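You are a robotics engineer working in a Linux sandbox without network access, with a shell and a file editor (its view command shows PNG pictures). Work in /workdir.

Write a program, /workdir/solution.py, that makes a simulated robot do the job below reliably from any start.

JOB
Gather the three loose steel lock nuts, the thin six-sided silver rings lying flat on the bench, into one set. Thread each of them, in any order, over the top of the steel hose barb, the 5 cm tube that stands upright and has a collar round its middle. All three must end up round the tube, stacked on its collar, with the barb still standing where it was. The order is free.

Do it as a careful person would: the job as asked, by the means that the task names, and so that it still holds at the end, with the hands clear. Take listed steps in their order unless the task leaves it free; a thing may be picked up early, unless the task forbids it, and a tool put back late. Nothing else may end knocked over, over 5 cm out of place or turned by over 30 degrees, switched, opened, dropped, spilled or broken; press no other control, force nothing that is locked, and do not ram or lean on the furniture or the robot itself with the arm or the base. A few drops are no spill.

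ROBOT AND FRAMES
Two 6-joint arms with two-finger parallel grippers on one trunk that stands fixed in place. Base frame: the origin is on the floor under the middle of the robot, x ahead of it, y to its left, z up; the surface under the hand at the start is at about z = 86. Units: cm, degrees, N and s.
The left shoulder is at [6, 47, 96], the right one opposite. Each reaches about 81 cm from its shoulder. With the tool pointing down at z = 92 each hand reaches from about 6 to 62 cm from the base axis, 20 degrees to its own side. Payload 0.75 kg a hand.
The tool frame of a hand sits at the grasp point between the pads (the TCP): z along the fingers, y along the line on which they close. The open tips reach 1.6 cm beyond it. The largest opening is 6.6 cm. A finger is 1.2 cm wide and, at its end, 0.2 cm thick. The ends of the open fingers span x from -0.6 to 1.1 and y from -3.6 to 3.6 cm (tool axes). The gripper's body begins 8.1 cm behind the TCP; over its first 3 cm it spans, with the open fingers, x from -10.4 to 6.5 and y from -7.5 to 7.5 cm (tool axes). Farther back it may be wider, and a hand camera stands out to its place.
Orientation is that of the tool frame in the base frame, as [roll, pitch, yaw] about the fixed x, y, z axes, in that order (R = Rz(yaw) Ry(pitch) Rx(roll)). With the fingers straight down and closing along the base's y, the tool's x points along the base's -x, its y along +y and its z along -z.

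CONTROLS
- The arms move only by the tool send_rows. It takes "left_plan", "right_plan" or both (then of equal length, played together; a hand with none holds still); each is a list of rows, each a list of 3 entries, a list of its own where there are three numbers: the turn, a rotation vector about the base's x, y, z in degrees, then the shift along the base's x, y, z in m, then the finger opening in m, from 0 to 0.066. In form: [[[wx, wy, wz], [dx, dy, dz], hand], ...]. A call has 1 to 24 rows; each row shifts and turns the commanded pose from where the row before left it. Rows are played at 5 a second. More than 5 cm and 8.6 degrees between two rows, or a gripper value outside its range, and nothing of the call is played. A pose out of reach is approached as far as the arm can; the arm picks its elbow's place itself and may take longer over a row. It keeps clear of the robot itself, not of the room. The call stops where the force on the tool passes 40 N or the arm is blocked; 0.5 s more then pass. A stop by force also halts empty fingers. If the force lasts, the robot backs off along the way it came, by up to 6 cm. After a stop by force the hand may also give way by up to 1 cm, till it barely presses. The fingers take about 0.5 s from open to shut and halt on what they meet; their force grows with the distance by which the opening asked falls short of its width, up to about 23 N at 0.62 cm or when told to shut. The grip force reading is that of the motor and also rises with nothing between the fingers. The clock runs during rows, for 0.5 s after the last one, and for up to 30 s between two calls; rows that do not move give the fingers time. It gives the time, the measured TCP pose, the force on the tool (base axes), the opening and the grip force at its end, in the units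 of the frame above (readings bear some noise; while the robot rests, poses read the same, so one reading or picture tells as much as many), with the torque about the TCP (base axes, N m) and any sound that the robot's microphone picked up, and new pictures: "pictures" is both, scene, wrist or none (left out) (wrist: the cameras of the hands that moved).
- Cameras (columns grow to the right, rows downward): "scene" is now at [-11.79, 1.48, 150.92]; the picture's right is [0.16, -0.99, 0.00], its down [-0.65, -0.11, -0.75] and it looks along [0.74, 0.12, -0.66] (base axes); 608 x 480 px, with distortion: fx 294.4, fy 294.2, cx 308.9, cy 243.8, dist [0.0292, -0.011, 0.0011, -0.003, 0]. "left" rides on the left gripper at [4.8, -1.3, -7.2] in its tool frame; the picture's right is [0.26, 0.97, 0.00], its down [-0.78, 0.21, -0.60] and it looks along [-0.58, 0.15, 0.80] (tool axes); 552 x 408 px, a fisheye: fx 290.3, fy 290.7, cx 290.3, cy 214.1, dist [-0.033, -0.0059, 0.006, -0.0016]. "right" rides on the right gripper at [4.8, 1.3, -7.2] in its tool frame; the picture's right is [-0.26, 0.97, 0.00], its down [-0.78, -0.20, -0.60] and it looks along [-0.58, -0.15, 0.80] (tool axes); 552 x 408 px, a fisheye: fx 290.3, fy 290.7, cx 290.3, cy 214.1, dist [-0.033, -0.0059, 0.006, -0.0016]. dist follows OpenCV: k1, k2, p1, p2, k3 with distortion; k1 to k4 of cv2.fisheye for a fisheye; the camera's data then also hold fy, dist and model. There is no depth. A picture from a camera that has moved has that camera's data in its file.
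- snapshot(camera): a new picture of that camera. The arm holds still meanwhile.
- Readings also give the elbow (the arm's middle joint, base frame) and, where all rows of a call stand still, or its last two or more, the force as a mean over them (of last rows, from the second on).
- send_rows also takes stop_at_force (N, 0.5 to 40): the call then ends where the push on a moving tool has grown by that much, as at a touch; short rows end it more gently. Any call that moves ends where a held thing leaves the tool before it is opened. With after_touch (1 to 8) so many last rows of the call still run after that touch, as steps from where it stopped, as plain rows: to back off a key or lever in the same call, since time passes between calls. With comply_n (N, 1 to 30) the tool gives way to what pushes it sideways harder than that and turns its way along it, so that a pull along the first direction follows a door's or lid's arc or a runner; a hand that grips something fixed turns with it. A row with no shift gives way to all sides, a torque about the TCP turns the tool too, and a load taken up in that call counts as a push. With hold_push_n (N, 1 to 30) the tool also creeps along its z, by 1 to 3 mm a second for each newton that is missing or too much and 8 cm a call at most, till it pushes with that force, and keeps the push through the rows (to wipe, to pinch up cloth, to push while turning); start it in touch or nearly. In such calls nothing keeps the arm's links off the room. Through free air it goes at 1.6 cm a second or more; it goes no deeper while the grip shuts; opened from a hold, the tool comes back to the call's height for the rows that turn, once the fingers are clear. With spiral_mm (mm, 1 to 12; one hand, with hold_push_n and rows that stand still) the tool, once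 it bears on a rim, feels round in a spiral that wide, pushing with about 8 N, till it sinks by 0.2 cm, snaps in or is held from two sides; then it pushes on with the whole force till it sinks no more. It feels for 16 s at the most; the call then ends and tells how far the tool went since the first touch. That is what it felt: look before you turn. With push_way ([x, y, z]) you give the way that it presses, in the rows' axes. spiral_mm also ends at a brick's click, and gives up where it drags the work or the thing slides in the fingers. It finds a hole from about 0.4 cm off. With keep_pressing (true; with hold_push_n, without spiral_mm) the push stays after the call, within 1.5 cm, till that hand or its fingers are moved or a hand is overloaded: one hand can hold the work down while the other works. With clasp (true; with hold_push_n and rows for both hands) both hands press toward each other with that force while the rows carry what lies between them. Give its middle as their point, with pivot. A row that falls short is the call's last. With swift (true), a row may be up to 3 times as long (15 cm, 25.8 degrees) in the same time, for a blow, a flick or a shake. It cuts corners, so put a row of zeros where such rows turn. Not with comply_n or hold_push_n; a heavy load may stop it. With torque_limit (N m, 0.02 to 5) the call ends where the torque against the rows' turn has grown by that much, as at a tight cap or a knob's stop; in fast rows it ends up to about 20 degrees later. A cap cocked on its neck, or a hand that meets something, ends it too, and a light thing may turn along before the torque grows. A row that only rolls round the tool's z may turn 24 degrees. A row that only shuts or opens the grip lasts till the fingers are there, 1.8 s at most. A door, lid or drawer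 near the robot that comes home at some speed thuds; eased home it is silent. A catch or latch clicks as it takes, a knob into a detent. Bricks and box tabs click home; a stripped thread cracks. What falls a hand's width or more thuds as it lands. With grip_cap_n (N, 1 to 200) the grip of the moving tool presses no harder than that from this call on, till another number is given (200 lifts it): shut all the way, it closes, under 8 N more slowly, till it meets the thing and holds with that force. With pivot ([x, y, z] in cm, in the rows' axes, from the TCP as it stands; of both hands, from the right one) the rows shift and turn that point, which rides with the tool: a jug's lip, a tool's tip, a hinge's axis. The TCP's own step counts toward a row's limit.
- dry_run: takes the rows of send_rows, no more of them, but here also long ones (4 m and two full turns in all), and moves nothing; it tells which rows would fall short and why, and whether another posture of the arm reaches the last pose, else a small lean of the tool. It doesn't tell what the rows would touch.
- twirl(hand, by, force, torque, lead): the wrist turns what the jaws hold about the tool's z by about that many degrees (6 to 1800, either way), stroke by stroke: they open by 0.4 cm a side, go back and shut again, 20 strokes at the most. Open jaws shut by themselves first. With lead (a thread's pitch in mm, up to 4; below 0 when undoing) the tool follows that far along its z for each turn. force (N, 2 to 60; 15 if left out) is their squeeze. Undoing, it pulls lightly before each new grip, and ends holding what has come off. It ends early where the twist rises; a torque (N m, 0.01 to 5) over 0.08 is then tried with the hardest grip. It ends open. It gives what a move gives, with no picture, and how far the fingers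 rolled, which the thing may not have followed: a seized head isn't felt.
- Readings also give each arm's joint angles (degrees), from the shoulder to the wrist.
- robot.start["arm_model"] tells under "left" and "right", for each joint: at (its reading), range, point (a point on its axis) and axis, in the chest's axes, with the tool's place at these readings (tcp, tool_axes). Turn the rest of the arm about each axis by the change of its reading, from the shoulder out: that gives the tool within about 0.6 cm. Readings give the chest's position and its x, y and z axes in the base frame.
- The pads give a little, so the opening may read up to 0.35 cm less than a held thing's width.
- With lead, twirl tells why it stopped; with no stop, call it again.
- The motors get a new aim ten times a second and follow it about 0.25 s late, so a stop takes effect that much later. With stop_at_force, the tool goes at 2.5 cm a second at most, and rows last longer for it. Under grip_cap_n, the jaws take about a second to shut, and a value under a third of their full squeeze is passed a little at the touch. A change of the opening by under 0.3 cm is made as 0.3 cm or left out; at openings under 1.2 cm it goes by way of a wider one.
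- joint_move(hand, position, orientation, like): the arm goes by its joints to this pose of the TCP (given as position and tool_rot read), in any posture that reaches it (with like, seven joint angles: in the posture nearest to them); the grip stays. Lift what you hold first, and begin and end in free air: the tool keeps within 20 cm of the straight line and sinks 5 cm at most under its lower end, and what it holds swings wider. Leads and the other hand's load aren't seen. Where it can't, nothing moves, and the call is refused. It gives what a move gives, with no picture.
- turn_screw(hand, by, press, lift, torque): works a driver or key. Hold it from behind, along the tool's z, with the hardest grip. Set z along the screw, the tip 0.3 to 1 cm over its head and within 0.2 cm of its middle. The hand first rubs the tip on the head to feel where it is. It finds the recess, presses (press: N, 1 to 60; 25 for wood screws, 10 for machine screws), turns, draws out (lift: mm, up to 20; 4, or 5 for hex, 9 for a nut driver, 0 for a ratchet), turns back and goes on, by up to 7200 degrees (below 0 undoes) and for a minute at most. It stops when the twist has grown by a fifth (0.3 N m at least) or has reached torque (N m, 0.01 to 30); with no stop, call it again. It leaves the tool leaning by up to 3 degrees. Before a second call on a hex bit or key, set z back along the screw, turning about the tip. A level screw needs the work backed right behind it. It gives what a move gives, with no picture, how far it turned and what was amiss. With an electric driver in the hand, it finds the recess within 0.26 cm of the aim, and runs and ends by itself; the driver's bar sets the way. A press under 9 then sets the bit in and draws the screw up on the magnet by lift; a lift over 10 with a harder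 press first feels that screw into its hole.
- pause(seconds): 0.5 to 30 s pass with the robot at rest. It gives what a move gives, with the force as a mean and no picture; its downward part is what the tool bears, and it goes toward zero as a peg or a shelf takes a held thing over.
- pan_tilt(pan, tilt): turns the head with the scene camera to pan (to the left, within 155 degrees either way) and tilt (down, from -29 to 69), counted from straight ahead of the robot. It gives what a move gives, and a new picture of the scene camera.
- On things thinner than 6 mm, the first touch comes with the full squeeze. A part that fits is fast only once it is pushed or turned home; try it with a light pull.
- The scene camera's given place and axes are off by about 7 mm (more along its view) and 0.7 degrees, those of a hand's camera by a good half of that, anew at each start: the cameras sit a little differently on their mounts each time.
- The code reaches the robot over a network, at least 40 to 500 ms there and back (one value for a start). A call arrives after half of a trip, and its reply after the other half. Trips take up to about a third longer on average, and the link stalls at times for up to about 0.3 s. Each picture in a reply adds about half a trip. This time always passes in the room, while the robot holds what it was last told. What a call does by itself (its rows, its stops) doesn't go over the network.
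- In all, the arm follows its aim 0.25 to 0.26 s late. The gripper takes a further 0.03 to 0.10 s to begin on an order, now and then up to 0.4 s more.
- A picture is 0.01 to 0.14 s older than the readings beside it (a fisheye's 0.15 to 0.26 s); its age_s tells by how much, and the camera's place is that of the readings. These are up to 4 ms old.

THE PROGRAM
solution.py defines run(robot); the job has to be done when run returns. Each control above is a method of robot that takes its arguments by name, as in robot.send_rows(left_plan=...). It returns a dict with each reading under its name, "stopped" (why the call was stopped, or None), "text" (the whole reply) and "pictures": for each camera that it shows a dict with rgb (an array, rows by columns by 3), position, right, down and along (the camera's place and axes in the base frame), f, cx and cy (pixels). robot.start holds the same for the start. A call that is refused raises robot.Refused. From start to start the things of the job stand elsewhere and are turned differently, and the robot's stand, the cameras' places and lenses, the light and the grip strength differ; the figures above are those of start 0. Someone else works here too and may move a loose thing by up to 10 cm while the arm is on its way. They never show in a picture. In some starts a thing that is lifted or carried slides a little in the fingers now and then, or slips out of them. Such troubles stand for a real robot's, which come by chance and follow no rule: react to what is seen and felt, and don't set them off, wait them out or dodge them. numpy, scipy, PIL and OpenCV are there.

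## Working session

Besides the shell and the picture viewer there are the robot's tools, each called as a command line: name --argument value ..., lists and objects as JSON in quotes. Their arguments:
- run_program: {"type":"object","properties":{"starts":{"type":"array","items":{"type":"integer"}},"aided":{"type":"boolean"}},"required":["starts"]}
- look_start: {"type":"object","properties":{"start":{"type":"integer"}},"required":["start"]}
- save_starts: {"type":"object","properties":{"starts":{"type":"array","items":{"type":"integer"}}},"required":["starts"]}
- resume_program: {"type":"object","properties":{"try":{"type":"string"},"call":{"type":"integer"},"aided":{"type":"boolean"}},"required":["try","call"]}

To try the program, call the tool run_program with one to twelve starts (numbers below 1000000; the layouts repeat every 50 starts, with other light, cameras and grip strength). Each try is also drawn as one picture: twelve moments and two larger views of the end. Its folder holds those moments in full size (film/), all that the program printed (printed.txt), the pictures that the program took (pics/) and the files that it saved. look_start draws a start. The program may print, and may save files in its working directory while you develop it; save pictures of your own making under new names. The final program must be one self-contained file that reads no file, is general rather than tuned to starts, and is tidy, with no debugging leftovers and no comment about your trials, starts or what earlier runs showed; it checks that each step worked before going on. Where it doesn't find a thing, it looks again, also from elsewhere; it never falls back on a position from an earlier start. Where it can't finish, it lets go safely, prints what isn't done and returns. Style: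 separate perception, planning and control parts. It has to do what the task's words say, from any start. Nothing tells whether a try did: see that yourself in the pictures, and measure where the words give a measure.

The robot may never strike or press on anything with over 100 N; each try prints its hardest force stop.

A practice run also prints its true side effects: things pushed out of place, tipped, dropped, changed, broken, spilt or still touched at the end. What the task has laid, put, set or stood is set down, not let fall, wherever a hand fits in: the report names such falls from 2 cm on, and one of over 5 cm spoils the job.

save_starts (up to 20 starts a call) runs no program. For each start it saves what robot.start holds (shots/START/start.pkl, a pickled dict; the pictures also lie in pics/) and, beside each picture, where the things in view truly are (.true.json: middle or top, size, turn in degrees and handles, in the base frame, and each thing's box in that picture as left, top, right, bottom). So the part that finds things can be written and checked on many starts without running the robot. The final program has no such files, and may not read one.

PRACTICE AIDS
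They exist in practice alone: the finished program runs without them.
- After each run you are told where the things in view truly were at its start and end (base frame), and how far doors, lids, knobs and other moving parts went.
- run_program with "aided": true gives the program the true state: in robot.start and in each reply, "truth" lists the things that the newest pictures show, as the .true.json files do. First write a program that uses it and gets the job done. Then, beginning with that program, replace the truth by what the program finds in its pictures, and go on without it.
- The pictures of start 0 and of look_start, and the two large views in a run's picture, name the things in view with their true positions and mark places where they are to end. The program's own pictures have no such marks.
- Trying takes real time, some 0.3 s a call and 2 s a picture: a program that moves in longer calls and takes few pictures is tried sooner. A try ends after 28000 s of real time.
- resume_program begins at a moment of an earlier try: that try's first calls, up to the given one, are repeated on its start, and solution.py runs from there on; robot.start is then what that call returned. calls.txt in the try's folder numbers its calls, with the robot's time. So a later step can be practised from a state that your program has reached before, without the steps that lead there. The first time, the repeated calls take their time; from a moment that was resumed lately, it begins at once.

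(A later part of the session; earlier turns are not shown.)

run_program --starts '[55,60,61,62,63,65,67,68,69,71,73,74]' --aided true

```text
start 55: the program ran to its end; ended at 323 s after 172 calls; force stops 0; side effects: none; picture: runs/020_start55/film.png
truly, at the start (base frame, cm): steel lock nut middle [41.8, 1.7, 86.2], turned 69.0 degrees; steel hose barb middle [39.6, -11.0, 88.6], turned 104.0 degrees; steel lock nut middle [40.4, -24.3, 86.2], turned -134.0 degrees; steel lock nut middle [37.6, 6.4, 86.2], turned 95.0 degrees; green tray for passed parts middle [57.5, -27.5, 87.1], turned -90.0 degrees; brass nozzle middle [59.8, -24.1, 87.1], turned 164.0 degrees; brass nozzle middle [59.8, -27.4, 87.1], turned -42.0 degrees; brass nozzle middle [59.7, -29.9, 87.1], turned 90.0 degrees; bronze bush middle [58.3, 1.0, 86.5], turned -90.0 degrees; blue plastic cradle middle [59.4, -1.6, 86.4], turned -113.0 degrees; parts scale tare button middle [53.9, 31.0, 87.9], slid to -0.0 (shut 0.0, open 0.2); white flanged bearing middle [60.9, 2.9, 86.4], turned -90.0 degrees; threaded brass nipple middle [62.1, -2.7, 86.9], turned 178.0 degrees; brass fork contact middle [62.5, 6.8, 86.6], turned -166.0 degrees; nickel pipe union middle [63.8, 4.6, 86.7], turned 173.0 degrees; white plastic roller middle [62.4, 0.3, 86.5], turned -68.0 degrees
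truly, at the end (base frame, cm): steel lock nut middle [39.6, -11.0, 89.0], turned 82.0 degrees; steel hose barb middle [39.6, -11.0, 88.6], turned 104.0 degrees; steel lock nut middle [39.5, -10.9, 88.6], turned -168.0 degrees; steel lock nut middle [39.6, -11.0, 89.4], turned 82.0 degrees; parts scale tare button middle [53.9, 31.0, 87.9], slid to -0.0 (shut 0.0, open 0.2); green tray for passed parts middle [57.5, -27.5, 87.1], turned -90.0 degrees; sponge middle [45.0, 63.0, 87.6]; brass nozzle middle [59.7, -29.9, 87.1], turned 90.0 degrees; brass nozzle middle [59.8, -27.4, 87.1], turned -42.0 degrees; brass nozzle middle [59.8, -24.1, 87.1], turned 164.0 degrees; bronze bush middle [57.1, 52.5, 86.9], turned -136.0 degrees; parts scale middle [62.5, 36.5, 86.9], turned -90.0 degrees; ink pad middle [55.0, -59.0, 86.7], turned -90.0 degrees; threaded brass nipple middle [57.7, 57.0, 87.3], turned 46.0 degrees; pen middle [64.2, -42.5, 86.5], turned -86.0 degrees; bronze bush middle [57.5, 59.5, 86.9], turned -99.0 degrees
truly, parts that move: parts scale tare button slides from 0 (shut) to 2 (open) mm: -0 at the start, -0 to -0 on the way, -0 at the end; vice jaw slides from 0 (shut) to 80 (open) mm: 0 at the start, 0 to 0 on the way, 0 at the end
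Trying again: no nut lies where one was expected.
All three nuts are on the barb.

start 60: the program ran to its end; ended at 415 s after 214 calls; force stops 0; side effects: none; picture: runs/020_start60/film.png
truly, at the start (base frame, cm): steel lock nut middle [43.1, -2.1, 86.2], turned -18.0 degrees; steel hose barb middle [32.1, -13.1, 88.6], turned 28.0 degrees; steel lock nut middle [32.7, -29.0, 86.2], turned -82.0 degrees; steel lock nut middle [21.3, 8.7, 86.2], turned 27.0 degrees; green tray for passed parts middle [52.5, -32.5, 87.1], turned -90.0 degrees; brass nozzle middle [54.8, -29.1, 87.1], turned 164.0 degrees; brass nozzle middle [54.8, -32.4, 87.1], turned -42.0 degrees; brass nozzle middle [54.7, -34.9, 87.1], turned 90.0 degrees; bronze bush middle [53.3, -4.0, 86.5], turned -90.0 degrees; blue plastic cradle middle [54.4, -6.6, 86.4], turned -113.0 degrees; white flanged bearing middle [55.9, -2.1, 86.4], turned -90.0 degrees; brass fork contact middle [57.5, 1.8, 86.6], turned -166.0 degrees; parts scale tare button middle [48.9, 26.0, 87.9], slid to -0.0 (shut 0.0, open 0.2); white plastic roller middle [57.4, -4.7, 86.5], turned -68.0 degrees; nickel pipe union middle [58.8, -0.4, 86.7], turned 173.0 degrees; threaded brass nipple middle [57.1, -7.7, 86.9], turned 178.0 degrees
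truly, at the end (base frame, cm): steel lock nut middle [32.1, -13.1, 89.4], turned -53.0 degrees; steel hose barb middle [32.1, -13.1, 88.6], turned 28.0 degrees; steel lock nut middle [32.0, -13.0, 89.0], turned -103.0 degrees; steel lock nut middle [32.0, -13.1, 88.6], turned 8.0 degrees; sponge middle [40.0, 58.0, 87.6]; parts scale tare button middle [48.9, 26.0, 87.9], slid to -0.0 (shut 0.0, open 0.2); green tray for passed parts middle [52.5, -32.5, 87.1], turned -90.0 degrees; bronze bush middle [52.1, 47.5, 86.9], turned -136.0 degrees; brass nozzle middle [54.7, -34.9, 87.1], turned 90.0 degrees; brass nozzle middle [54.8, -32.4, 87.1], turned -42.0 degrees; brass nozzle middle [54.8, -29.1, 87.1], turned 164.0 degrees; threaded brass nipple middle [52.7, 52.0, 87.3], turned 46.0 degrees; bronze bush middle [52.5, 54.5, 86.9], turned -99.0 degrees; parts scale middle [57.5, 31.5, 86.9], turned -90.0 degrees; steel tray for unwashed parts middle [54.5, 51.5, 86.9], turned -90.0 degrees; brass nozzle middle [57.1, 48.1, 87.1], turned -116.0 degrees
truly, parts that move: parts scale tare button slides from 0 (shut) to 2 (open) mm: -0 at the start, -0 to -0 on the way, -0 at the end; lid of the ink pad turns from 0 (shut) to 180 (open) degrees: 180 at the start, 180 to 180 on the way, 180 at the end; top drawer slides from 0 (shut) to 400 (open) mm: 0 at the start, 0 to 0 on the way, 0 at the end
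Trying again: no nut lies where one was expected.
Trying again: the right arm was stopped: stopped in row 7 (right hand): the held thing left the tool; the commanded pose is now the measured one.
Trying again: the right arm was stopped: stopped in row 6 (right hand): the held thing left the tool; the commanded pose is now the measured one.
All three nuts are on the barb.

start 61: the program ran to its end; ended at 302 s after 160 calls; force stops 0; side effects: none; picture: runs/020_start61/film.png
truly, at the start (base frame, cm): steel lock nut middle [29.3, 4.7, 86.2], turned 47.0 degrees; steel hose barb middle [27.5, -9.7, 88.6], turned 75.0 degrees; steel lock nut middle [23.3, -19.9, 86.2], turned -94.0 degrees; steel lock nut middle [34.2, 7.9, 86.2], turned 174.0 degrees; green tray for passed parts middle [52.5, -27.5, 87.1], turned -90.0 degrees; brass nozzle middle [54.8, -24.1, 87.1], turned 164.0 degrees; brass nozzle middle [54.8, -27.4, 87.1], turned -42.0 degrees; brass nozzle middle [54.7, -29.9, 87.1], turned 90.0 degrees; blue plastic cradle middle [54.4, -1.6, 86.4], turned -113.0 degrees; threaded brass nipple middle [57.1, -2.7, 86.9], turned 178.0 degrees; bronze bush middle [53.3, 1.0, 86.5], turned -90.0 degrees; brass nozzle middle [60.6, -3.4, 86.7], turned -171.0 degrees; white plastic roller middle [57.4, 0.3, 86.5], turned -68.0 degrees; white flanged bearing middle [55.9, 2.9, 86.4], turned -90.0 degrees; red tray for rejects middle [65.5, -27.5, 87.1], turned -90.0 degrees; threaded nickel sleeve middle [60.3, 0.2, 86.7], turned -174.0 degrees
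truly, at the end (base frame, cm): steel lock nut middle [27.6, -9.7, 88.6], turned 96.0 degrees; steel hose barb middle [27.5, -9.7, 88.6], turned 75.0 degrees; steel lock nut middle [27.5, -9.7, 89.4], turned -94.0 degrees; steel lock nut middle [27.4, -9.7, 89.0], turned 155.0 degrees; parts scale tare button middle [48.9, 31.0, 87.9], slid to -0.0 (shut 0.0, open 0.2); green tray for passed parts middle [52.5, -27.5, 87.1], turned -90.0 degrees; brass nozzle middle [54.7, -29.9, 87.1], turned 90.0 degrees; sponge middle [40.0, 63.0, 87.6]; brass nozzle middle [54.8, -27.4, 87.1], turned -42.0 degrees; brass nozzle middle [54.8, -24.1, 87.1], turned 164.0 degrees; parts scale middle [57.5, 36.5, 86.9], turned -90.0 degrees; ink pad middle [50.0, -59.0, 86.7], turned -90.0 degrees; threaded brass nipple middle [52.7, 57.0, 87.3], turned 46.0 degrees; pen middle [59.2, -42.5, 86.5], turned -86.0 degrees; steel tray for unwashed parts middle [54.5, 56.5, 86.9], turned -90.0 degrees; brass nozzle middle [57.1, 53.1, 87.1], turned -116.0 degrees
truly, parts that move: parts scale tare button slides from 0 (shut) to 2 (open) mm: -0 at the start, -0 to -0 on the way, -0 at the end; lid of the ink pad turns from 0 (shut) to 180 (open) degrees: 180 at the start, 180 to 180 on the way, 180 at the end
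All three nuts are on the barb.

start 62: the program ran to its end; ended at 388 s after 194 calls; force stops 0; side effects: none; picture: runs/020_start62/film.png
truly, at the start (base frame, cm): steel lock nut middle [29.2, 1.5, 86.2], turned -72.0 degrees; steel hose barb middle [33.3, 13.0, 88.6], turned -107.0 degrees; steel lock nut middle [30.5, -16.1, 86.2], turned 129.0 degrees; steel lock nut middle [23.1, 9.4, 86.2], turned 123.0 degrees; parts scale tare button middle [48.9, 31.0, 87.9], slid to -0.0 (shut 0.0, open 0.2); brass fork contact middle [57.5, 6.8, 86.6], turned -166.0 degrees; white flanged bearing middle [55.9, 2.9, 86.4], turned -90.0 degrees; blue plastic cradle middle [54.4, -1.6, 86.4], turned -113.0 degrees; nickel pipe union middle [58.8, 4.6, 86.7], turned 173.0 degrees; green tray for passed parts middle [52.5, -27.5, 87.1], turned -90.0 degrees; brass nozzle middle [54.8, -24.1, 87.1], turned 164.0 degrees; white plastic roller middle [57.4, 0.3, 86.5], turned -68.0 degrees; threaded brass nipple middle [57.1, -2.7, 86.9], turned 178.0 degrees; brass nozzle middle [54.8, -27.4, 87.1], turned -42.0 degrees; parts scale middle [57.5, 36.5, 86.9], turned -90.0 degrees; threaded nickel sleeve middle [60.3, 0.2, 86.7], turned -174.0 degrees
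truly, at the end (base frame, cm): steel lock nut middle [33.3, 12.9, 89.0], turned -86.0 degrees; steel hose barb middle [33.3, 13.0, 88.6], turned -107.0 degrees; steel lock nut middle [33.3, 13.0, 89.4], turned 154.0 degrees; steel lock nut middle [33.2, 13.0, 88.6], turned -75.0 degrees; parts scale tare button middle [48.9, 31.0, 87.9], slid to -0.0 (shut 0.0, open 0.2); green tray for passed parts middle [52.5, -27.5, 87.1], turned -90.0 degrees; brass nozzle middle [54.7, -29.9, 87.1], turned 90.0 degrees; brass nozzle middle [54.8, -27.4, 87.1], turned -42.0 degrees; brass nozzle middle [54.8, -24.1, 87.1], turned 164.0 degrees; sponge middle [40.0, 63.0, 87.6]; bronze bush middle [52.1, 52.5, 86.9], turned -136.0 degrees; parts scale middle [57.5, 36.5, 86.9], turned -90.0 degrees; ink pad middle [50.0, -59.0, 86.7], turned -90.0 degrees; pen middle [59.2, -42.5, 86.5], turned -86.0 degrees; threaded brass nipple middle [52.7, 57.0, 87.3], turned 46.0 degrees; steel tray for unwashed parts middle [54.5, 56.5, 86.9], turned -90.0 degrees
truly, parts that move: parts scale tare button slides from 0 (shut) to 2 (open) mm: -0 at the start, -0 to -0 on the way, -0 at the end; lid of the ink pad turns from 0 (shut) to 180 (open) degrees: 180 at the start, 180 to 180 on the way, 180 at the end
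Trying again: no nut lies where one was expected.
All three nuts are on the barb.

start 63: the program ran to its end; ended at 334 s after 166 calls; force stops 0; side effects: none; picture: runs/020_start63/film.png
truly, at the start (base frame, cm): steel lock nut middle [28.8, 13.6, 86.2], turned 151.0 degrees; steel hose barb middle [42.8, 0.9, 88.6], turned 52.0 degrees; steel lock nut middle [28.0, -4.4, 86.2], turned 115.0 degrees; steel lock nut middle [24.3, 14.4, 86.2], turned 46.0 degrees; parts scale tare button middle [48.9, 31.0, 87.9], slid to -0.0 (shut 0.0, open 0.2); parts scale middle [57.5, 36.5, 86.9], turned -90.0 degrees; brass fork contact middle [57.5, 6.8, 86.6], turned -166.0 degrees; bronze bush middle [53.3, 1.0, 86.5], turned -90.0 degrees; white flanged bearing middle [55.9, 2.9, 86.4], turned -90.0 degrees; nickel pipe union middle [58.8, 4.6, 86.7], turned 173.0 degrees; blue plastic cradle middle [54.4, -1.6, 86.4], turned -113.0 degrees; threaded brass nipple middle [57.1, -2.7, 86.9], turned 178.0 degrees; white plastic roller middle [57.4, 0.3, 86.5], turned -68.0 degrees; brass nozzle middle [54.8, -24.1, 87.1], turned 164.0 degrees; green tray for passed parts middle [52.5, -27.5, 87.1], turned -90.0 degrees; knurled brass screw middle [63.5, 5.8, 86.5], turned -168.0 degrees
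truly, at the end (base frame, cm): steel lock nut middle [42.7, 0.9, 88.6], turned -76.0 degrees; steel hose barb middle [42.8, 0.9, 88.6], turned 52.0 degrees; steel lock nut middle [42.7, 0.9, 89.0], turned 76.0 degrees; steel lock nut middle [42.7, 0.8, 89.4], turned 8.0 degrees; parts scale tare button middle [48.9, 31.0, 87.9], slid to -0.0 (shut 0.0, open 0.2); green tray for passed parts middle [52.5, -27.5, 87.1], turned -90.0 degrees; sponge middle [40.0, 63.0, 87.6]; brass nozzle middle [54.7, -29.9, 87.1], turned 90.0 degrees; brass nozzle middle [54.8, -27.4, 87.1], turned -42.0 degrees; brass nozzle middle [54.8, -24.1, 87.1], turned 164.0 degrees; parts scale middle [57.5, 36.5, 86.9], turned -90.0 degrees; ink pad middle [50.0, -59.0, 86.7], turned -90.0 degrees; threaded brass nipple middle [52.7, 57.0, 87.3], turned 46.0 degrees; pen middle [59.2, -42.5, 86.5], turned -86.0 degrees; steel tray for unwashed parts middle [54.5, 56.5, 86.9], turned -90.0 degrees; bronze bush middle [52.5, 59.5, 86.9], turned -99.0 degrees
truly, parts that move: parts scale tare button slides from 0 (shut) to 2 (open) mm: -0 at the start, -0 to -0 on the way, -0 at the end; lid of the ink pad turns from 0 (shut) to 180 (open) degrees: 180 at the start, 180 to 180 on the way, 180 at the end
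Trying again: no nut lies where one was expected.
All three nuts are on the barb.

start 65: the program ran to its end; ended at 439 s after 209 calls; force stops 0; side effects: none; picture: runs/020_start65/film.png
truly, at the start (base frame, cm): steel lock nut middle [28.6, 14.2, 86.2], turned 31.0 degrees; steel hose barb middle [24.9, -7.2, 88.6], turned -76.0 degrees; steel lock nut middle [32.4, 0.9, 86.2], turned -84.0 degrees; steel lock nut middle [22.5, 15.3, 86.2], turned -32.0 degrees; bronze bush middle [53.3, 1.0, 86.5], turned -90.0 degrees; blue plastic cradle middle [54.4, -1.6, 86.4], turned -113.0 degrees; threaded brass nipple middle [57.1, -2.7, 86.9], turned 178.0 degrees; white flanged bearing middle [55.9, 2.9, 86.4], turned -90.0 degrees; white plastic roller middle [57.4, 0.3, 86.5], turned -68.0 degrees; nickel pipe union middle [58.8, 4.6, 86.7], turned 173.0 degrees; brass nozzle middle [60.6, -3.4, 86.7], turned -171.0 degrees; brass fork contact middle [57.5, 6.8, 86.6], turned -166.0 degrees; threaded nickel sleeve middle [60.3, 0.2, 86.7], turned -174.0 degrees; brass nozzle middle [54.8, -24.1, 87.1], turned 164.0 degrees; green tray for passed parts middle [52.5, -27.5, 87.1], turned -90.0 degrees; parts scale tare button middle [48.9, 31.0, 87.9], slid to -0.0 (shut 0.0, open 0.2)
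truly, at the end (base frame, cm): steel lock nut middle [24.8, -7.1, 89.0], turned 22.0 degrees; steel hose barb middle [24.9, -7.2, 88.6], turned -76.0 degrees; steel lock nut middle [24.9, -7.2, 89.4], turned -37.0 degrees; steel lock nut middle [24.9, -7.1, 88.6], turned -37.0 degrees; parts scale tare button middle [48.9, 31.0, 87.9], slid to -0.0 (shut 0.0, open 0.2); green tray for passed parts middle [52.5, -27.5, 87.1], turned -90.0 degrees; brass nozzle middle [54.7, -29.9, 87.1], turned 90.0 degrees; sponge middle [40.0, 63.0, 87.6]; brass nozzle middle [54.8, -27.4, 87.1], turned -42.0 degrees; bronze bush middle [52.1, 52.5, 86.9], turned -136.0 degrees; parts scale middle [57.5, 36.5, 86.9], turned -90.0 degrees; brass nozzle middle [54.8, -24.1, 87.1], turned 164.0 degrees; ink pad middle [50.0, -59.0, 86.7], turned -90.0 degrees; pen middle [59.2, -42.5, 86.5], turned -86.0 degrees; brass nozzle middle [57.1, 53.1, 87.1], turned -116.0 degrees; steel tray for unwashed parts middle [54.5, 56.5, 86.9], turned -90.0 degrees
truly, parts that move: parts scale tare button slides from 0 (shut) to 2 (open) mm: -0 at the start, -0 to -0 on the way, -0 at the end; lid of the ink pad turns from 0 (shut) to 180 (open) degrees: 180 at the start, 180 to 180 on the way, 180 at the end
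Trying again: the left arm was stopped: stopped in row 4 (left hand): the held thing left the tool; the commanded pose is now the measured one.
Trying again: the left arm was stopped: stopped in row 5 (left hand): the held thing left the tool; the commanded pose is now the measured one.
All three nuts are on the barb.

start 67: the program ran to its end; ended at 284 s after 158 calls; force stops 0; side effects: none; picture: runs/020_start67/film.png
truly, at the start (base frame, cm): steel lock nut middle [27.6, 1.2, 86.2], turned 144.0 degrees; steel hose barb middle [40.8, 6.9, 88.6], turned 28.0 degrees; steel lock nut middle [41.3, -2.6, 86.2], turned -61.0 degrees; steel lock nut middle [24.2, 9.3, 86.2], turned 162.0 degrees; parts scale tare button middle [48.9, 31.0, 87.9], slid to -0.0 (shut 0.0, open 0.2); parts scale middle [57.5, 36.5, 86.9], turned -90.0 degrees; brass fork contact middle [57.5, 6.8, 86.6], turned -166.0 degrees; white flanged bearing middle [55.9, 2.9, 86.4], turned -90.0 degrees; bronze bush middle [53.3, 1.0, 86.5], turned -90.0 degrees; nickel pipe union middle [58.8, 4.6, 86.7], turned 173.0 degrees; white plastic roller middle [57.4, 0.3, 86.5], turned -68.0 degrees; blue plastic cradle middle [54.4, -1.6, 86.4], turned -113.0 degrees; knurled brass screw middle [63.5, 5.8, 86.5], turned -168.0 degrees; grey counting tray middle [71.0, 22.5, 86.9], turned -90.0 degrees; bronze bush middle [52.1, 52.5, 86.9], turned -136.0 degrees; threaded nickel sleeve middle [60.3, 0.2, 86.7], turned -174.0 degrees
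truly, at the end (base frame, cm): steel lock nut middle [40.8, 6.8, 89.0], turned 167.0 degrees; steel hose barb middle [40.8, 6.9, 88.6], turned 28.0 degrees; steel lock nut middle [40.8, 6.9, 89.4], turned -63.0 degrees; steel lock nut middle [40.8, 6.8, 88.6], turned 167.0 degrees; green tray for passed parts middle [52.5, -27.5, 87.1], turned -90.0 degrees; brass nozzle middle [54.7, -29.9, 87.1], turned 90.0 degrees; sponge middle [40.0, 63.0, 87.6]; brass nozzle middle [54.8, -27.4, 87.1], turned -42.0 degrees; parts scale middle [57.5, 36.5, 86.9], turned -90.0 degrees; brass nozzle middle [54.8, -24.1, 87.1], turned 164.0 degrees; ink pad middle [50.0, -59.0, 86.7], turned -90.0 degrees; pen middle [59.2, -42.5, 86.5], turned -86.0 degrees; steel tray for unwashed parts middle [54.5, 56.5, 86.9], turned -90.0 degrees; lid of the ink pad middle [57.3, -59.0, 86.4], turned to 180.0 degrees (shut 0.0, open 180.0); red tray for rejects middle [65.5, -27.5, 87.1], turned -90.0 degrees; vice jaw middle [20.9, -80.0, 93.0], slid to 0.0 (shut 0.0, open 8.0)
truly, parts that move: parts scale tare button slides from 0 (shut) to 2 (open) mm: -0 at the start, -0 to -0 on the way, -0 at the end; lid of the ink pad turns from 0 (shut) to 180 (open) degrees: 180 at the start, 180 to 180 on the way, 180 at the end; vice jaw slides from 0 (shut) to 80 (open) mm: 0 at the start, 0 to 0 on the way, 0 at the end
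All three nuts are on the barb.

start 68: the program ran to its end; ended at 399 s after 191 calls; force stops 0; side effects: none; picture: runs/020_start68/film.png
truly, at the start (base frame, cm): steel lock nut middle [32.6, 20.4, 86.2], turned 34.0 degrees; steel hose barb middle [39.8, -6.6, 88.6], turned -89.0 degrees; steel lock nut middle [43.0, -11.5, 86.2], turned 150.0 degrees; steel lock nut middle [36.8, 6.2, 86.2], turned -106.0 degrees; parts scale tare button middle [48.9, 31.0, 87.9], slid to -0.0 (shut 0.0, open 0.2); parts scale middle [57.5, 36.5, 86.9], turned -90.0 degrees; bronze bush middle [53.3, 1.0, 86.5], turned -90.0 degrees; blue plastic cradle middle [54.4, -1.6, 86.4], turned -113.0 degrees; brass fork contact middle [57.5, 6.8, 86.6], turned -166.0 degrees; white flanged bearing middle [55.9, 2.9, 86.4], turned -90.0 degrees; threaded brass nipple middle [57.1, -2.7, 86.9], turned 178.0 degrees; nickel pipe union middle [58.8, 4.6, 86.7], turned 173.0 degrees; white plastic roller middle [57.4, 0.3, 86.5], turned -68.0 degrees; brass nozzle middle [60.6, -3.4, 86.7], turned -171.0 degrees; threaded nickel sleeve middle [60.3, 0.2, 86.7], turned -174.0 degrees; knurled brass screw middle [63.5, 5.8, 86.5], turned -168.0 degrees
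truly, at the end (base frame, cm): steel lock nut middle [39.8, -6.6, 88.6], turned 48.0 degrees; steel hose barb middle [39.8, -6.6, 88.6], turned -89.0 degrees; steel lock nut middle [39.8, -6.5, 89.4], turned 134.0 degrees; steel lock nut middle [39.7, -6.6, 89.0], turned -72.0 degrees; parts scale tare button middle [48.9, 31.0, 87.9], slid to -0.0 (shut 0.0, open 0.2); green tray for passed parts middle [52.5, -27.5, 87.1], turned -90.0 degrees; brass nozzle middle [54.7, -29.9, 87.1], turned 90.0 degrees; sponge middle [40.0, 63.0, 87.6]; brass nozzle middle [54.8, -27.4, 87.1], turned -42.0 degrees; bronze bush middle [52.1, 52.5, 86.9], turned -136.0 degrees; brass nozzle middle [54.8, -24.1, 87.1], turned 164.0 degrees; parts scale middle [57.5, 36.5, 86.9], turned -90.0 degrees; ink pad middle [50.0, -59.0, 86.7], turned -90.0 degrees; threaded brass nipple middle [52.7, 57.0, 87.3], turned 46.0 degrees; pen middle [59.2, -42.5, 86.5], turned -86.0 degrees; steel tray for unwashed parts middle [54.5, 56.5, 86.9], turned -90.0 degrees
truly, parts that move: parts scale tare button slides from 0 (shut) to 2 (open) mm: -0 at the start, -0 to -0 on the way, -0 at the end
All three nuts are on the barb.

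start 69: the program ran to its end; ended at 370 s after 173 calls; force stops 0; side effects: none; picture: runs/020_start69/film.png
truly, at the start (base frame, cm): steel lock nut middle [42.8, 25.6, 86.2], turned 135.0 degrees; steel hose barb middle [36.7, -5.2, 88.6], turned 11.0 degrees; steel lock nut middle [25.2, -13.6, 86.2], turned -66.0 degrees; steel lock nut middle [21.7, 17.5, 86.2], turned -14.0 degrees; green tray for passed parts middle [52.5, -22.5, 87.1], turned -90.0 degrees; brass nozzle middle [54.8, -19.1, 87.1], turned 164.0 degrees; bronze bush middle [53.3, 6.0, 86.5], turned -90.0 degrees; blue plastic cradle middle [54.4, 3.4, 86.4], turned -113.0 degrees; brass nozzle middle [54.8, -22.4, 87.1], turned -42.0 degrees; threaded brass nipple middle [57.1, 2.3, 86.9], turned 178.0 degrees; parts scale tare button middle [48.9, 36.0, 87.9], slid to -0.0 (shut 0.0, open 0.2); brass nozzle middle [54.7, -24.9, 87.1], turned 90.0 degrees; white plastic roller middle [57.4, 5.3, 86.5], turned -68.0 degrees; brass nozzle middle [60.6, 1.6, 86.7], turned -171.0 degrees; threaded nickel sleeve middle [60.3, 5.2, 86.7], turned -174.0 degrees; nickel pipe union middle [58.8, 9.6, 86.7], turned 173.0 degrees
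truly, at the end (base frame, cm): steel lock nut middle [36.7, -5.2, 88.6], turned 105.0 degrees; steel hose barb middle [36.7, -5.2, 88.6], turned 11.0 degrees; steel lock nut middle [36.6, -5.3, 89.0], turned -100.0 degrees; steel lock nut middle [36.6, -5.1, 89.4], turned -15.0 degrees; parts scale tare button middle [48.9, 36.0, 87.9], slid to -0.0 (shut 0.0, open 0.2); green tray for passed parts middle [52.5, -22.5, 87.1], turned -90.0 degrees; ink pad middle [50.0, -54.0, 86.7], turned -90.0 degrees; brass nozzle middle [54.7, -24.9, 87.1], turned 90.0 degrees; parts scale middle [57.5, 41.5, 86.9], turned -90.0 degrees; brass nozzle middle [54.8, -22.4, 87.1], turned -42.0 degrees; bronze bush middle [52.1, 57.5, 86.9], turned -136.0 degrees; brass nozzle middle [54.8, -19.1, 87.1], turned 164.0 degrees; pen middle [59.2, -37.5, 86.5], turned -86.0 degrees; sponge middle [40.0, 68.0, 87.6]; lid of the ink pad middle [57.3, -54.0, 86.4], turned to 180.0 degrees (shut 0.0, open 180.0); brass nozzle middle [57.1, 58.1, 87.1], turned -116.0 degrees
truly, parts that move: parts scale tare button slides from 0 (shut) to 2 (open) mm: -0 at the start, -0 to -0 on the way, -0 at the end; lid of the ink pad turns from 0 (shut) to 180 (open) degrees: 180 at the start, 180 to 180 on the way, 180 at the end; vice jaw slides from 0 (shut) to 80 (open) mm: 0 at the start, 0 to 0 on the way, 0 at the end
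Trying again: no nut lies where one was expected.
All three nuts are on the barb.

start 71: the program ran to its end; ended at 359 s after 172 calls; force stops 0; side effects: none; picture: runs/020_start71/film.png
truly, at the start (base frame, cm): steel hose barb middle [45.1, 7.1, 88.6], turned -126.0 degrees; steel lock nut middle [33.8, -2.7, 86.2], turned -35.0 degrees; steel lock nut middle [28.2, 8.8, 86.2], turned 171.0 degrees; parts scale tare button middle [48.9, 31.0, 87.9], slid to -0.0 (shut 0.0, open 0.2); bronze bush middle [53.3, 1.0, 86.5], turned -90.0 degrees; blue plastic cradle middle [54.4, -1.6, 86.4], turned -113.0 degrees; parts scale middle [57.5, 36.5, 86.9], turned -90.0 degrees; threaded brass nipple middle [57.1, -2.7, 86.9], turned 178.0 degrees; white flanged bearing middle [55.9, 2.9, 86.4], turned -90.0 degrees; white plastic roller middle [57.4, 0.3, 86.5], turned -68.0 degrees; brass fork contact middle [57.5, 6.8, 86.6], turned -166.0 degrees; nickel pipe union middle [58.8, 4.6, 86.7], turned 173.0 degrees; brass nozzle middle [54.8, -24.1, 87.1], turned 164.0 degrees; brass nozzle middle [60.6, -3.4, 86.7], turned -171.0 degrees; threaded nickel sleeve middle [60.3, 0.2, 86.7], turned -174.0 degrees; green tray for passed parts middle [52.5, -27.5, 87.1], turned -90.0 degrees
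truly, at the end (base frame, cm): steel lock nut middle [45.1, 7.2, 88.6], turned -70.0 degrees; steel hose barb middle [45.1, 7.1, 88.6], turned -126.0 degrees; steel lock nut middle [45.1, 7.1, 89.4], turned -11.0 degrees; steel lock nut middle [45.0, 7.1, 89.0], turned 179.0 degrees; parts scale tare button middle [48.9, 31.0, 87.9], slid to -0.0 (shut 0.0, open 0.2); green tray for passed parts middle [52.5, -27.5, 87.1], turned -90.0 degrees; brass nozzle middle [54.7, -29.9, 87.1], turned 90.0 degrees; sponge middle [40.0, 63.0, 87.6]; brass nozzle middle [54.8, -27.4, 87.1], turned -42.0 degrees; parts scale middle [57.5, 36.5, 86.9], turned -90.0 degrees; brass nozzle middle [54.8, -24.1, 87.1], turned 164.0 degrees; ink pad middle [50.0, -59.0, 86.7], turned -90.0 degrees; threaded brass nipple middle [52.7, 57.0, 87.3], turned 46.0 degrees; pen middle [59.2, -42.5, 86.5], turned -86.0 degrees; steel tray for unwashed parts middle [54.5, 56.5, 86.9], turned -90.0 degrees; brass nozzle middle [57.1, 53.1, 87.1], turned -116.0 degrees
truly, parts that move: parts scale tare button slides from 0 (shut) to 2 (open) mm: -0 at the start, -0 to -0 on the way, -0 at the end; lid of the ink pad turns from 0 (shut) to 180 (open) degrees: 180 at the start, 180 to 180 on the way, 180 at the end
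Trying again: no nut lies where one was expected.
All three nuts are on the barb.

start 73: the program ran to its end; ended at 298 s after 156 calls; force stops 0; side effects: none; picture: runs/020_start73/film.png
truly, at the start (base frame, cm): steel lock nut middle [41.1, 4.8, 86.2], turned -150.0 degrees; steel hose barb middle [33.2, 3.1, 88.6], turned 93.0 degrees; steel lock nut middle [32.3, -13.2, 86.2], turned 173.0 degrees; steel lock nut middle [25.6, 6.0, 86.2], turned 46.0 degrees; bronze bush middle [53.3, 6.0, 86.5], turned -90.0 degrees; white flanged bearing middle [55.9, 7.9, 86.4], turned -90.0 degrees; blue plastic cradle middle [54.4, 3.4, 86.4], turned -113.0 degrees; parts scale tare button middle [48.9, 36.0, 87.9], slid to -0.0 (shut 0.0, open 0.2); brass fork contact middle [57.5, 11.8, 86.6], turned -166.0 degrees; nickel pipe union middle [58.8, 9.6, 86.7], turned 173.0 degrees; white plastic roller middle [57.4, 5.3, 86.5], turned -68.0 degrees; threaded brass nipple middle [57.1, 2.3, 86.9], turned 178.0 degrees; threaded nickel sleeve middle [60.3, 5.2, 86.7], turned -174.0 degrees; green tray for passed parts middle [52.5, -22.5, 87.1], turned -90.0 degrees; brass nozzle middle [54.8, -19.1, 87.1], turned 164.0 degrees; brass nozzle middle [60.6, 1.6, 86.7], turned -171.0 degrees
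truly, at the end (base frame, cm): steel lock nut middle [33.2, 3.1, 89.0], turned -143.0 degrees; steel hose barb middle [33.2, 3.1, 88.6], turned 93.0 degrees; steel lock nut middle [33.3, 3.0, 89.4], turned 145.0 degrees; steel lock nut middle [33.1, 3.1, 88.6], turned 47.0 degrees; parts scale tare button middle [48.9, 36.0, 87.9], slid to -0.0 (shut 0.0, open 0.2); ink pad middle [50.0, -54.0, 86.7], turned -90.0 degrees; green tray for passed parts middle [52.5, -22.5, 87.1], turned -90.0 degrees; brass nozzle middle [54.7, -24.9, 87.1], turned 90.0 degrees; parts scale middle [57.5, 41.5, 86.9], turned -90.0 degrees; brass nozzle middle [54.8, -22.4, 87.1], turned -42.0 degrees; pen middle [59.2, -37.5, 86.5], turned -86.0 degrees; brass nozzle middle [54.8, -19.1, 87.1], turned 164.0 degrees; sponge middle [40.0, 68.0, 87.6]; lid of the ink pad middle [57.3, -54.0, 86.4], turned to 180.0 degrees (shut 0.0, open 180.0); vice jaw middle [21.0, -75.0, 93.0], slid to 0.0 (shut 0.0, open 8.0); steel tray for unwashed parts middle [54.5, 61.5, 86.9], turned -90.0 degrees
truly, parts that move: parts scale tare button slides from 0 (shut) to 2 (open) mm: -0 at the start, -0 to -0 on the way, -0 at the end; lid of the ink pad turns from 0 (shut) to 180 (open) degrees: 180 at the start, 180 to 180 on the way, 180 at the end; vice jaw slides from 0 (shut) to 80 (open) mm: 0 at the start, 0 to 0 on the way, 0 at the end; zero key of the tester slides from 0 (shut) to 2 (open) mm: -0 at the start, -0 to -0 on the way, -0 at the end
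All three nuts are on the barb.

start 74: the program ran to its end; ended at 347 s after 186 calls; force stops 0; side effects: none; picture: runs/020_start74/film.png
truly, at the start (base frame, cm): steel lock nut middle [40.5, 16.6, 86.2], turned 22.0 degrees; steel hose barb middle [41.7, -0.1, 88.6], turned 33.0 degrees; steel lock nut middle [35.0, -9.8, 86.2], turned 168.0 degrees; steel lock nut middle [30.2, 21.3, 86.2], turned -58.0 degrees; blue plastic cradle middle [54.4, -1.6, 86.4], turned -113.0 degrees; threaded brass nipple middle [57.1, -2.7, 86.9], turned 178.0 degrees; brass nozzle middle [54.8, -24.1, 87.1], turned 164.0 degrees; green tray for passed parts middle [52.5, -27.5, 87.1], turned -90.0 degrees; white plastic roller middle [57.4, 0.3, 86.5], turned -68.0 degrees; brass nozzle middle [54.8, -27.4, 87.1], turned -42.0 degrees; brass nozzle middle [60.6, -3.4, 86.7], turned -171.0 degrees; threaded nickel sleeve middle [60.3, 0.2, 86.7], turned -174.0 degrees; brass nozzle middle [54.7, -29.9, 87.1], turned 90.0 degrees; nickel pipe union middle [58.8, 4.6, 86.7], turned 173.0 degrees; brass fork contact middle [57.5, 6.8, 86.6], turned -166.0 degrees; parts scale tare button middle [48.9, 31.0, 87.9], slid to -0.0 (shut 0.0, open 0.2)
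truly, at the end (base frame, cm): steel lock nut middle [41.7, 0.0, 89.0], turned 43.0 degrees; steel hose barb middle [41.8, -0.1, 88.6], turned 33.0 degrees; steel lock nut middle [41.8, -0.2, 89.4], turned 137.0 degrees; steel lock nut middle [41.6, -0.1, 88.6], turned -76.0 degrees; parts scale tare button middle [48.9, 31.0, 87.9], slid to -0.0 (shut 0.0, open 0.2); green tray for passed parts middle [52.5, -27.5, 87.1], turned -90.0 degrees; brass nozzle middle [54.7, -29.9, 87.1], turned 90.0 degrees; brass nozzle middle [54.8, -27.4, 87.1], turned -42.0 degrees; sponge middle [40.0, 63.0, 87.6]; brass nozzle middle [54.8, -24.1, 87.1], turned 164.0 degrees; ink pad middle [50.0, -59.0, 86.7], turned -90.0 degrees; parts scale middle [57.5, 36.5, 86.9], turned -90.0 degrees; pen middle [59.2, -42.5, 86.5], turned -86.0 degrees; threaded brass nipple middle [52.7, 57.0, 87.3], turned 46.0 degrees; steel tray for unwashed parts middle [54.5, 56.5, 86.9], turned -90.0 degrees; lid of the ink pad middle [57.3, -59.0, 86.4], turned to 180.0 degrees (shut 0.0, open 180.0)
truly, parts that move: parts scale tare button slides from 0 (shut) to 2 (open) mm: -0 at the start, -0 to -0 on the way, -0 at the end; lid of the ink pad turns from 0 (shut) to 180 (open) degrees: 180 at the start, 180 to 180 on the way, 180 at the end
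Trying again: no nut lies where one was expected.
All three nuts are on the barb.
```

```bash
cd /workdir && ls && ls runs | tail -30 && cat build.sh && wc -l src/*.py
```

```text
__pycache__
an1.py
an2.py
an3.py
an4.py
an5.py
ba2.py
build.sh
cam.py
crop.py
dev.py
dig.sh
dims.py
exp1.py
exp2.py
exp3.py
fing.py
kin.py
lay.py
lay2.py
lay3.py
lay4.py
mkset.py
mont.py
pics
runs
sheet.py
shots
solution.py
solution_dev.py
src
src_v1
src_v2
start0
stub.py
t1.py
t10.py
t11.py
t12.py
t13.py
t14.py
t15.py
t16.py
t17.py
t18.py
t19.py
t2.py
t20.py
t21.py
t22.py
t23.py
t24.py
t25.py
t26.py
t27.py
t3.py
t4.py
t5.py
t6.py
t7.py
t8.py
t9.py
v
013_start76
013_start79
014_start52
014_start64
014_start75
014_start76
015_start75
016_start75
017_start70
018_start52
019_start51
019_start52
019_start53
019_start54
019_start55
019_start58
019_start59
019_start75
020_start55
020_start60
020_start61
020_start62
020_start63
020_start65
020_start67
020_start68
020_start69
020_start71
020_start73
020_start74
cd /workdir
if [ "$1" = final ]; then cat src/[a-y]_*.py | grep -v '# DEV$' > solution.py; else cat src/[a-y]_*.py src/z_dev.py > solution.py; fi
python -m py_compile solution.py
  173 src/a_base.py
  226 src/b_view.py
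  188 src/c_find.py
  231 src/d_plan.py
  171 src/e_arm.py
  131 src/f_scout.py
  218 src/g_job.py
   31 src/z_dev.py
 1369 total
```

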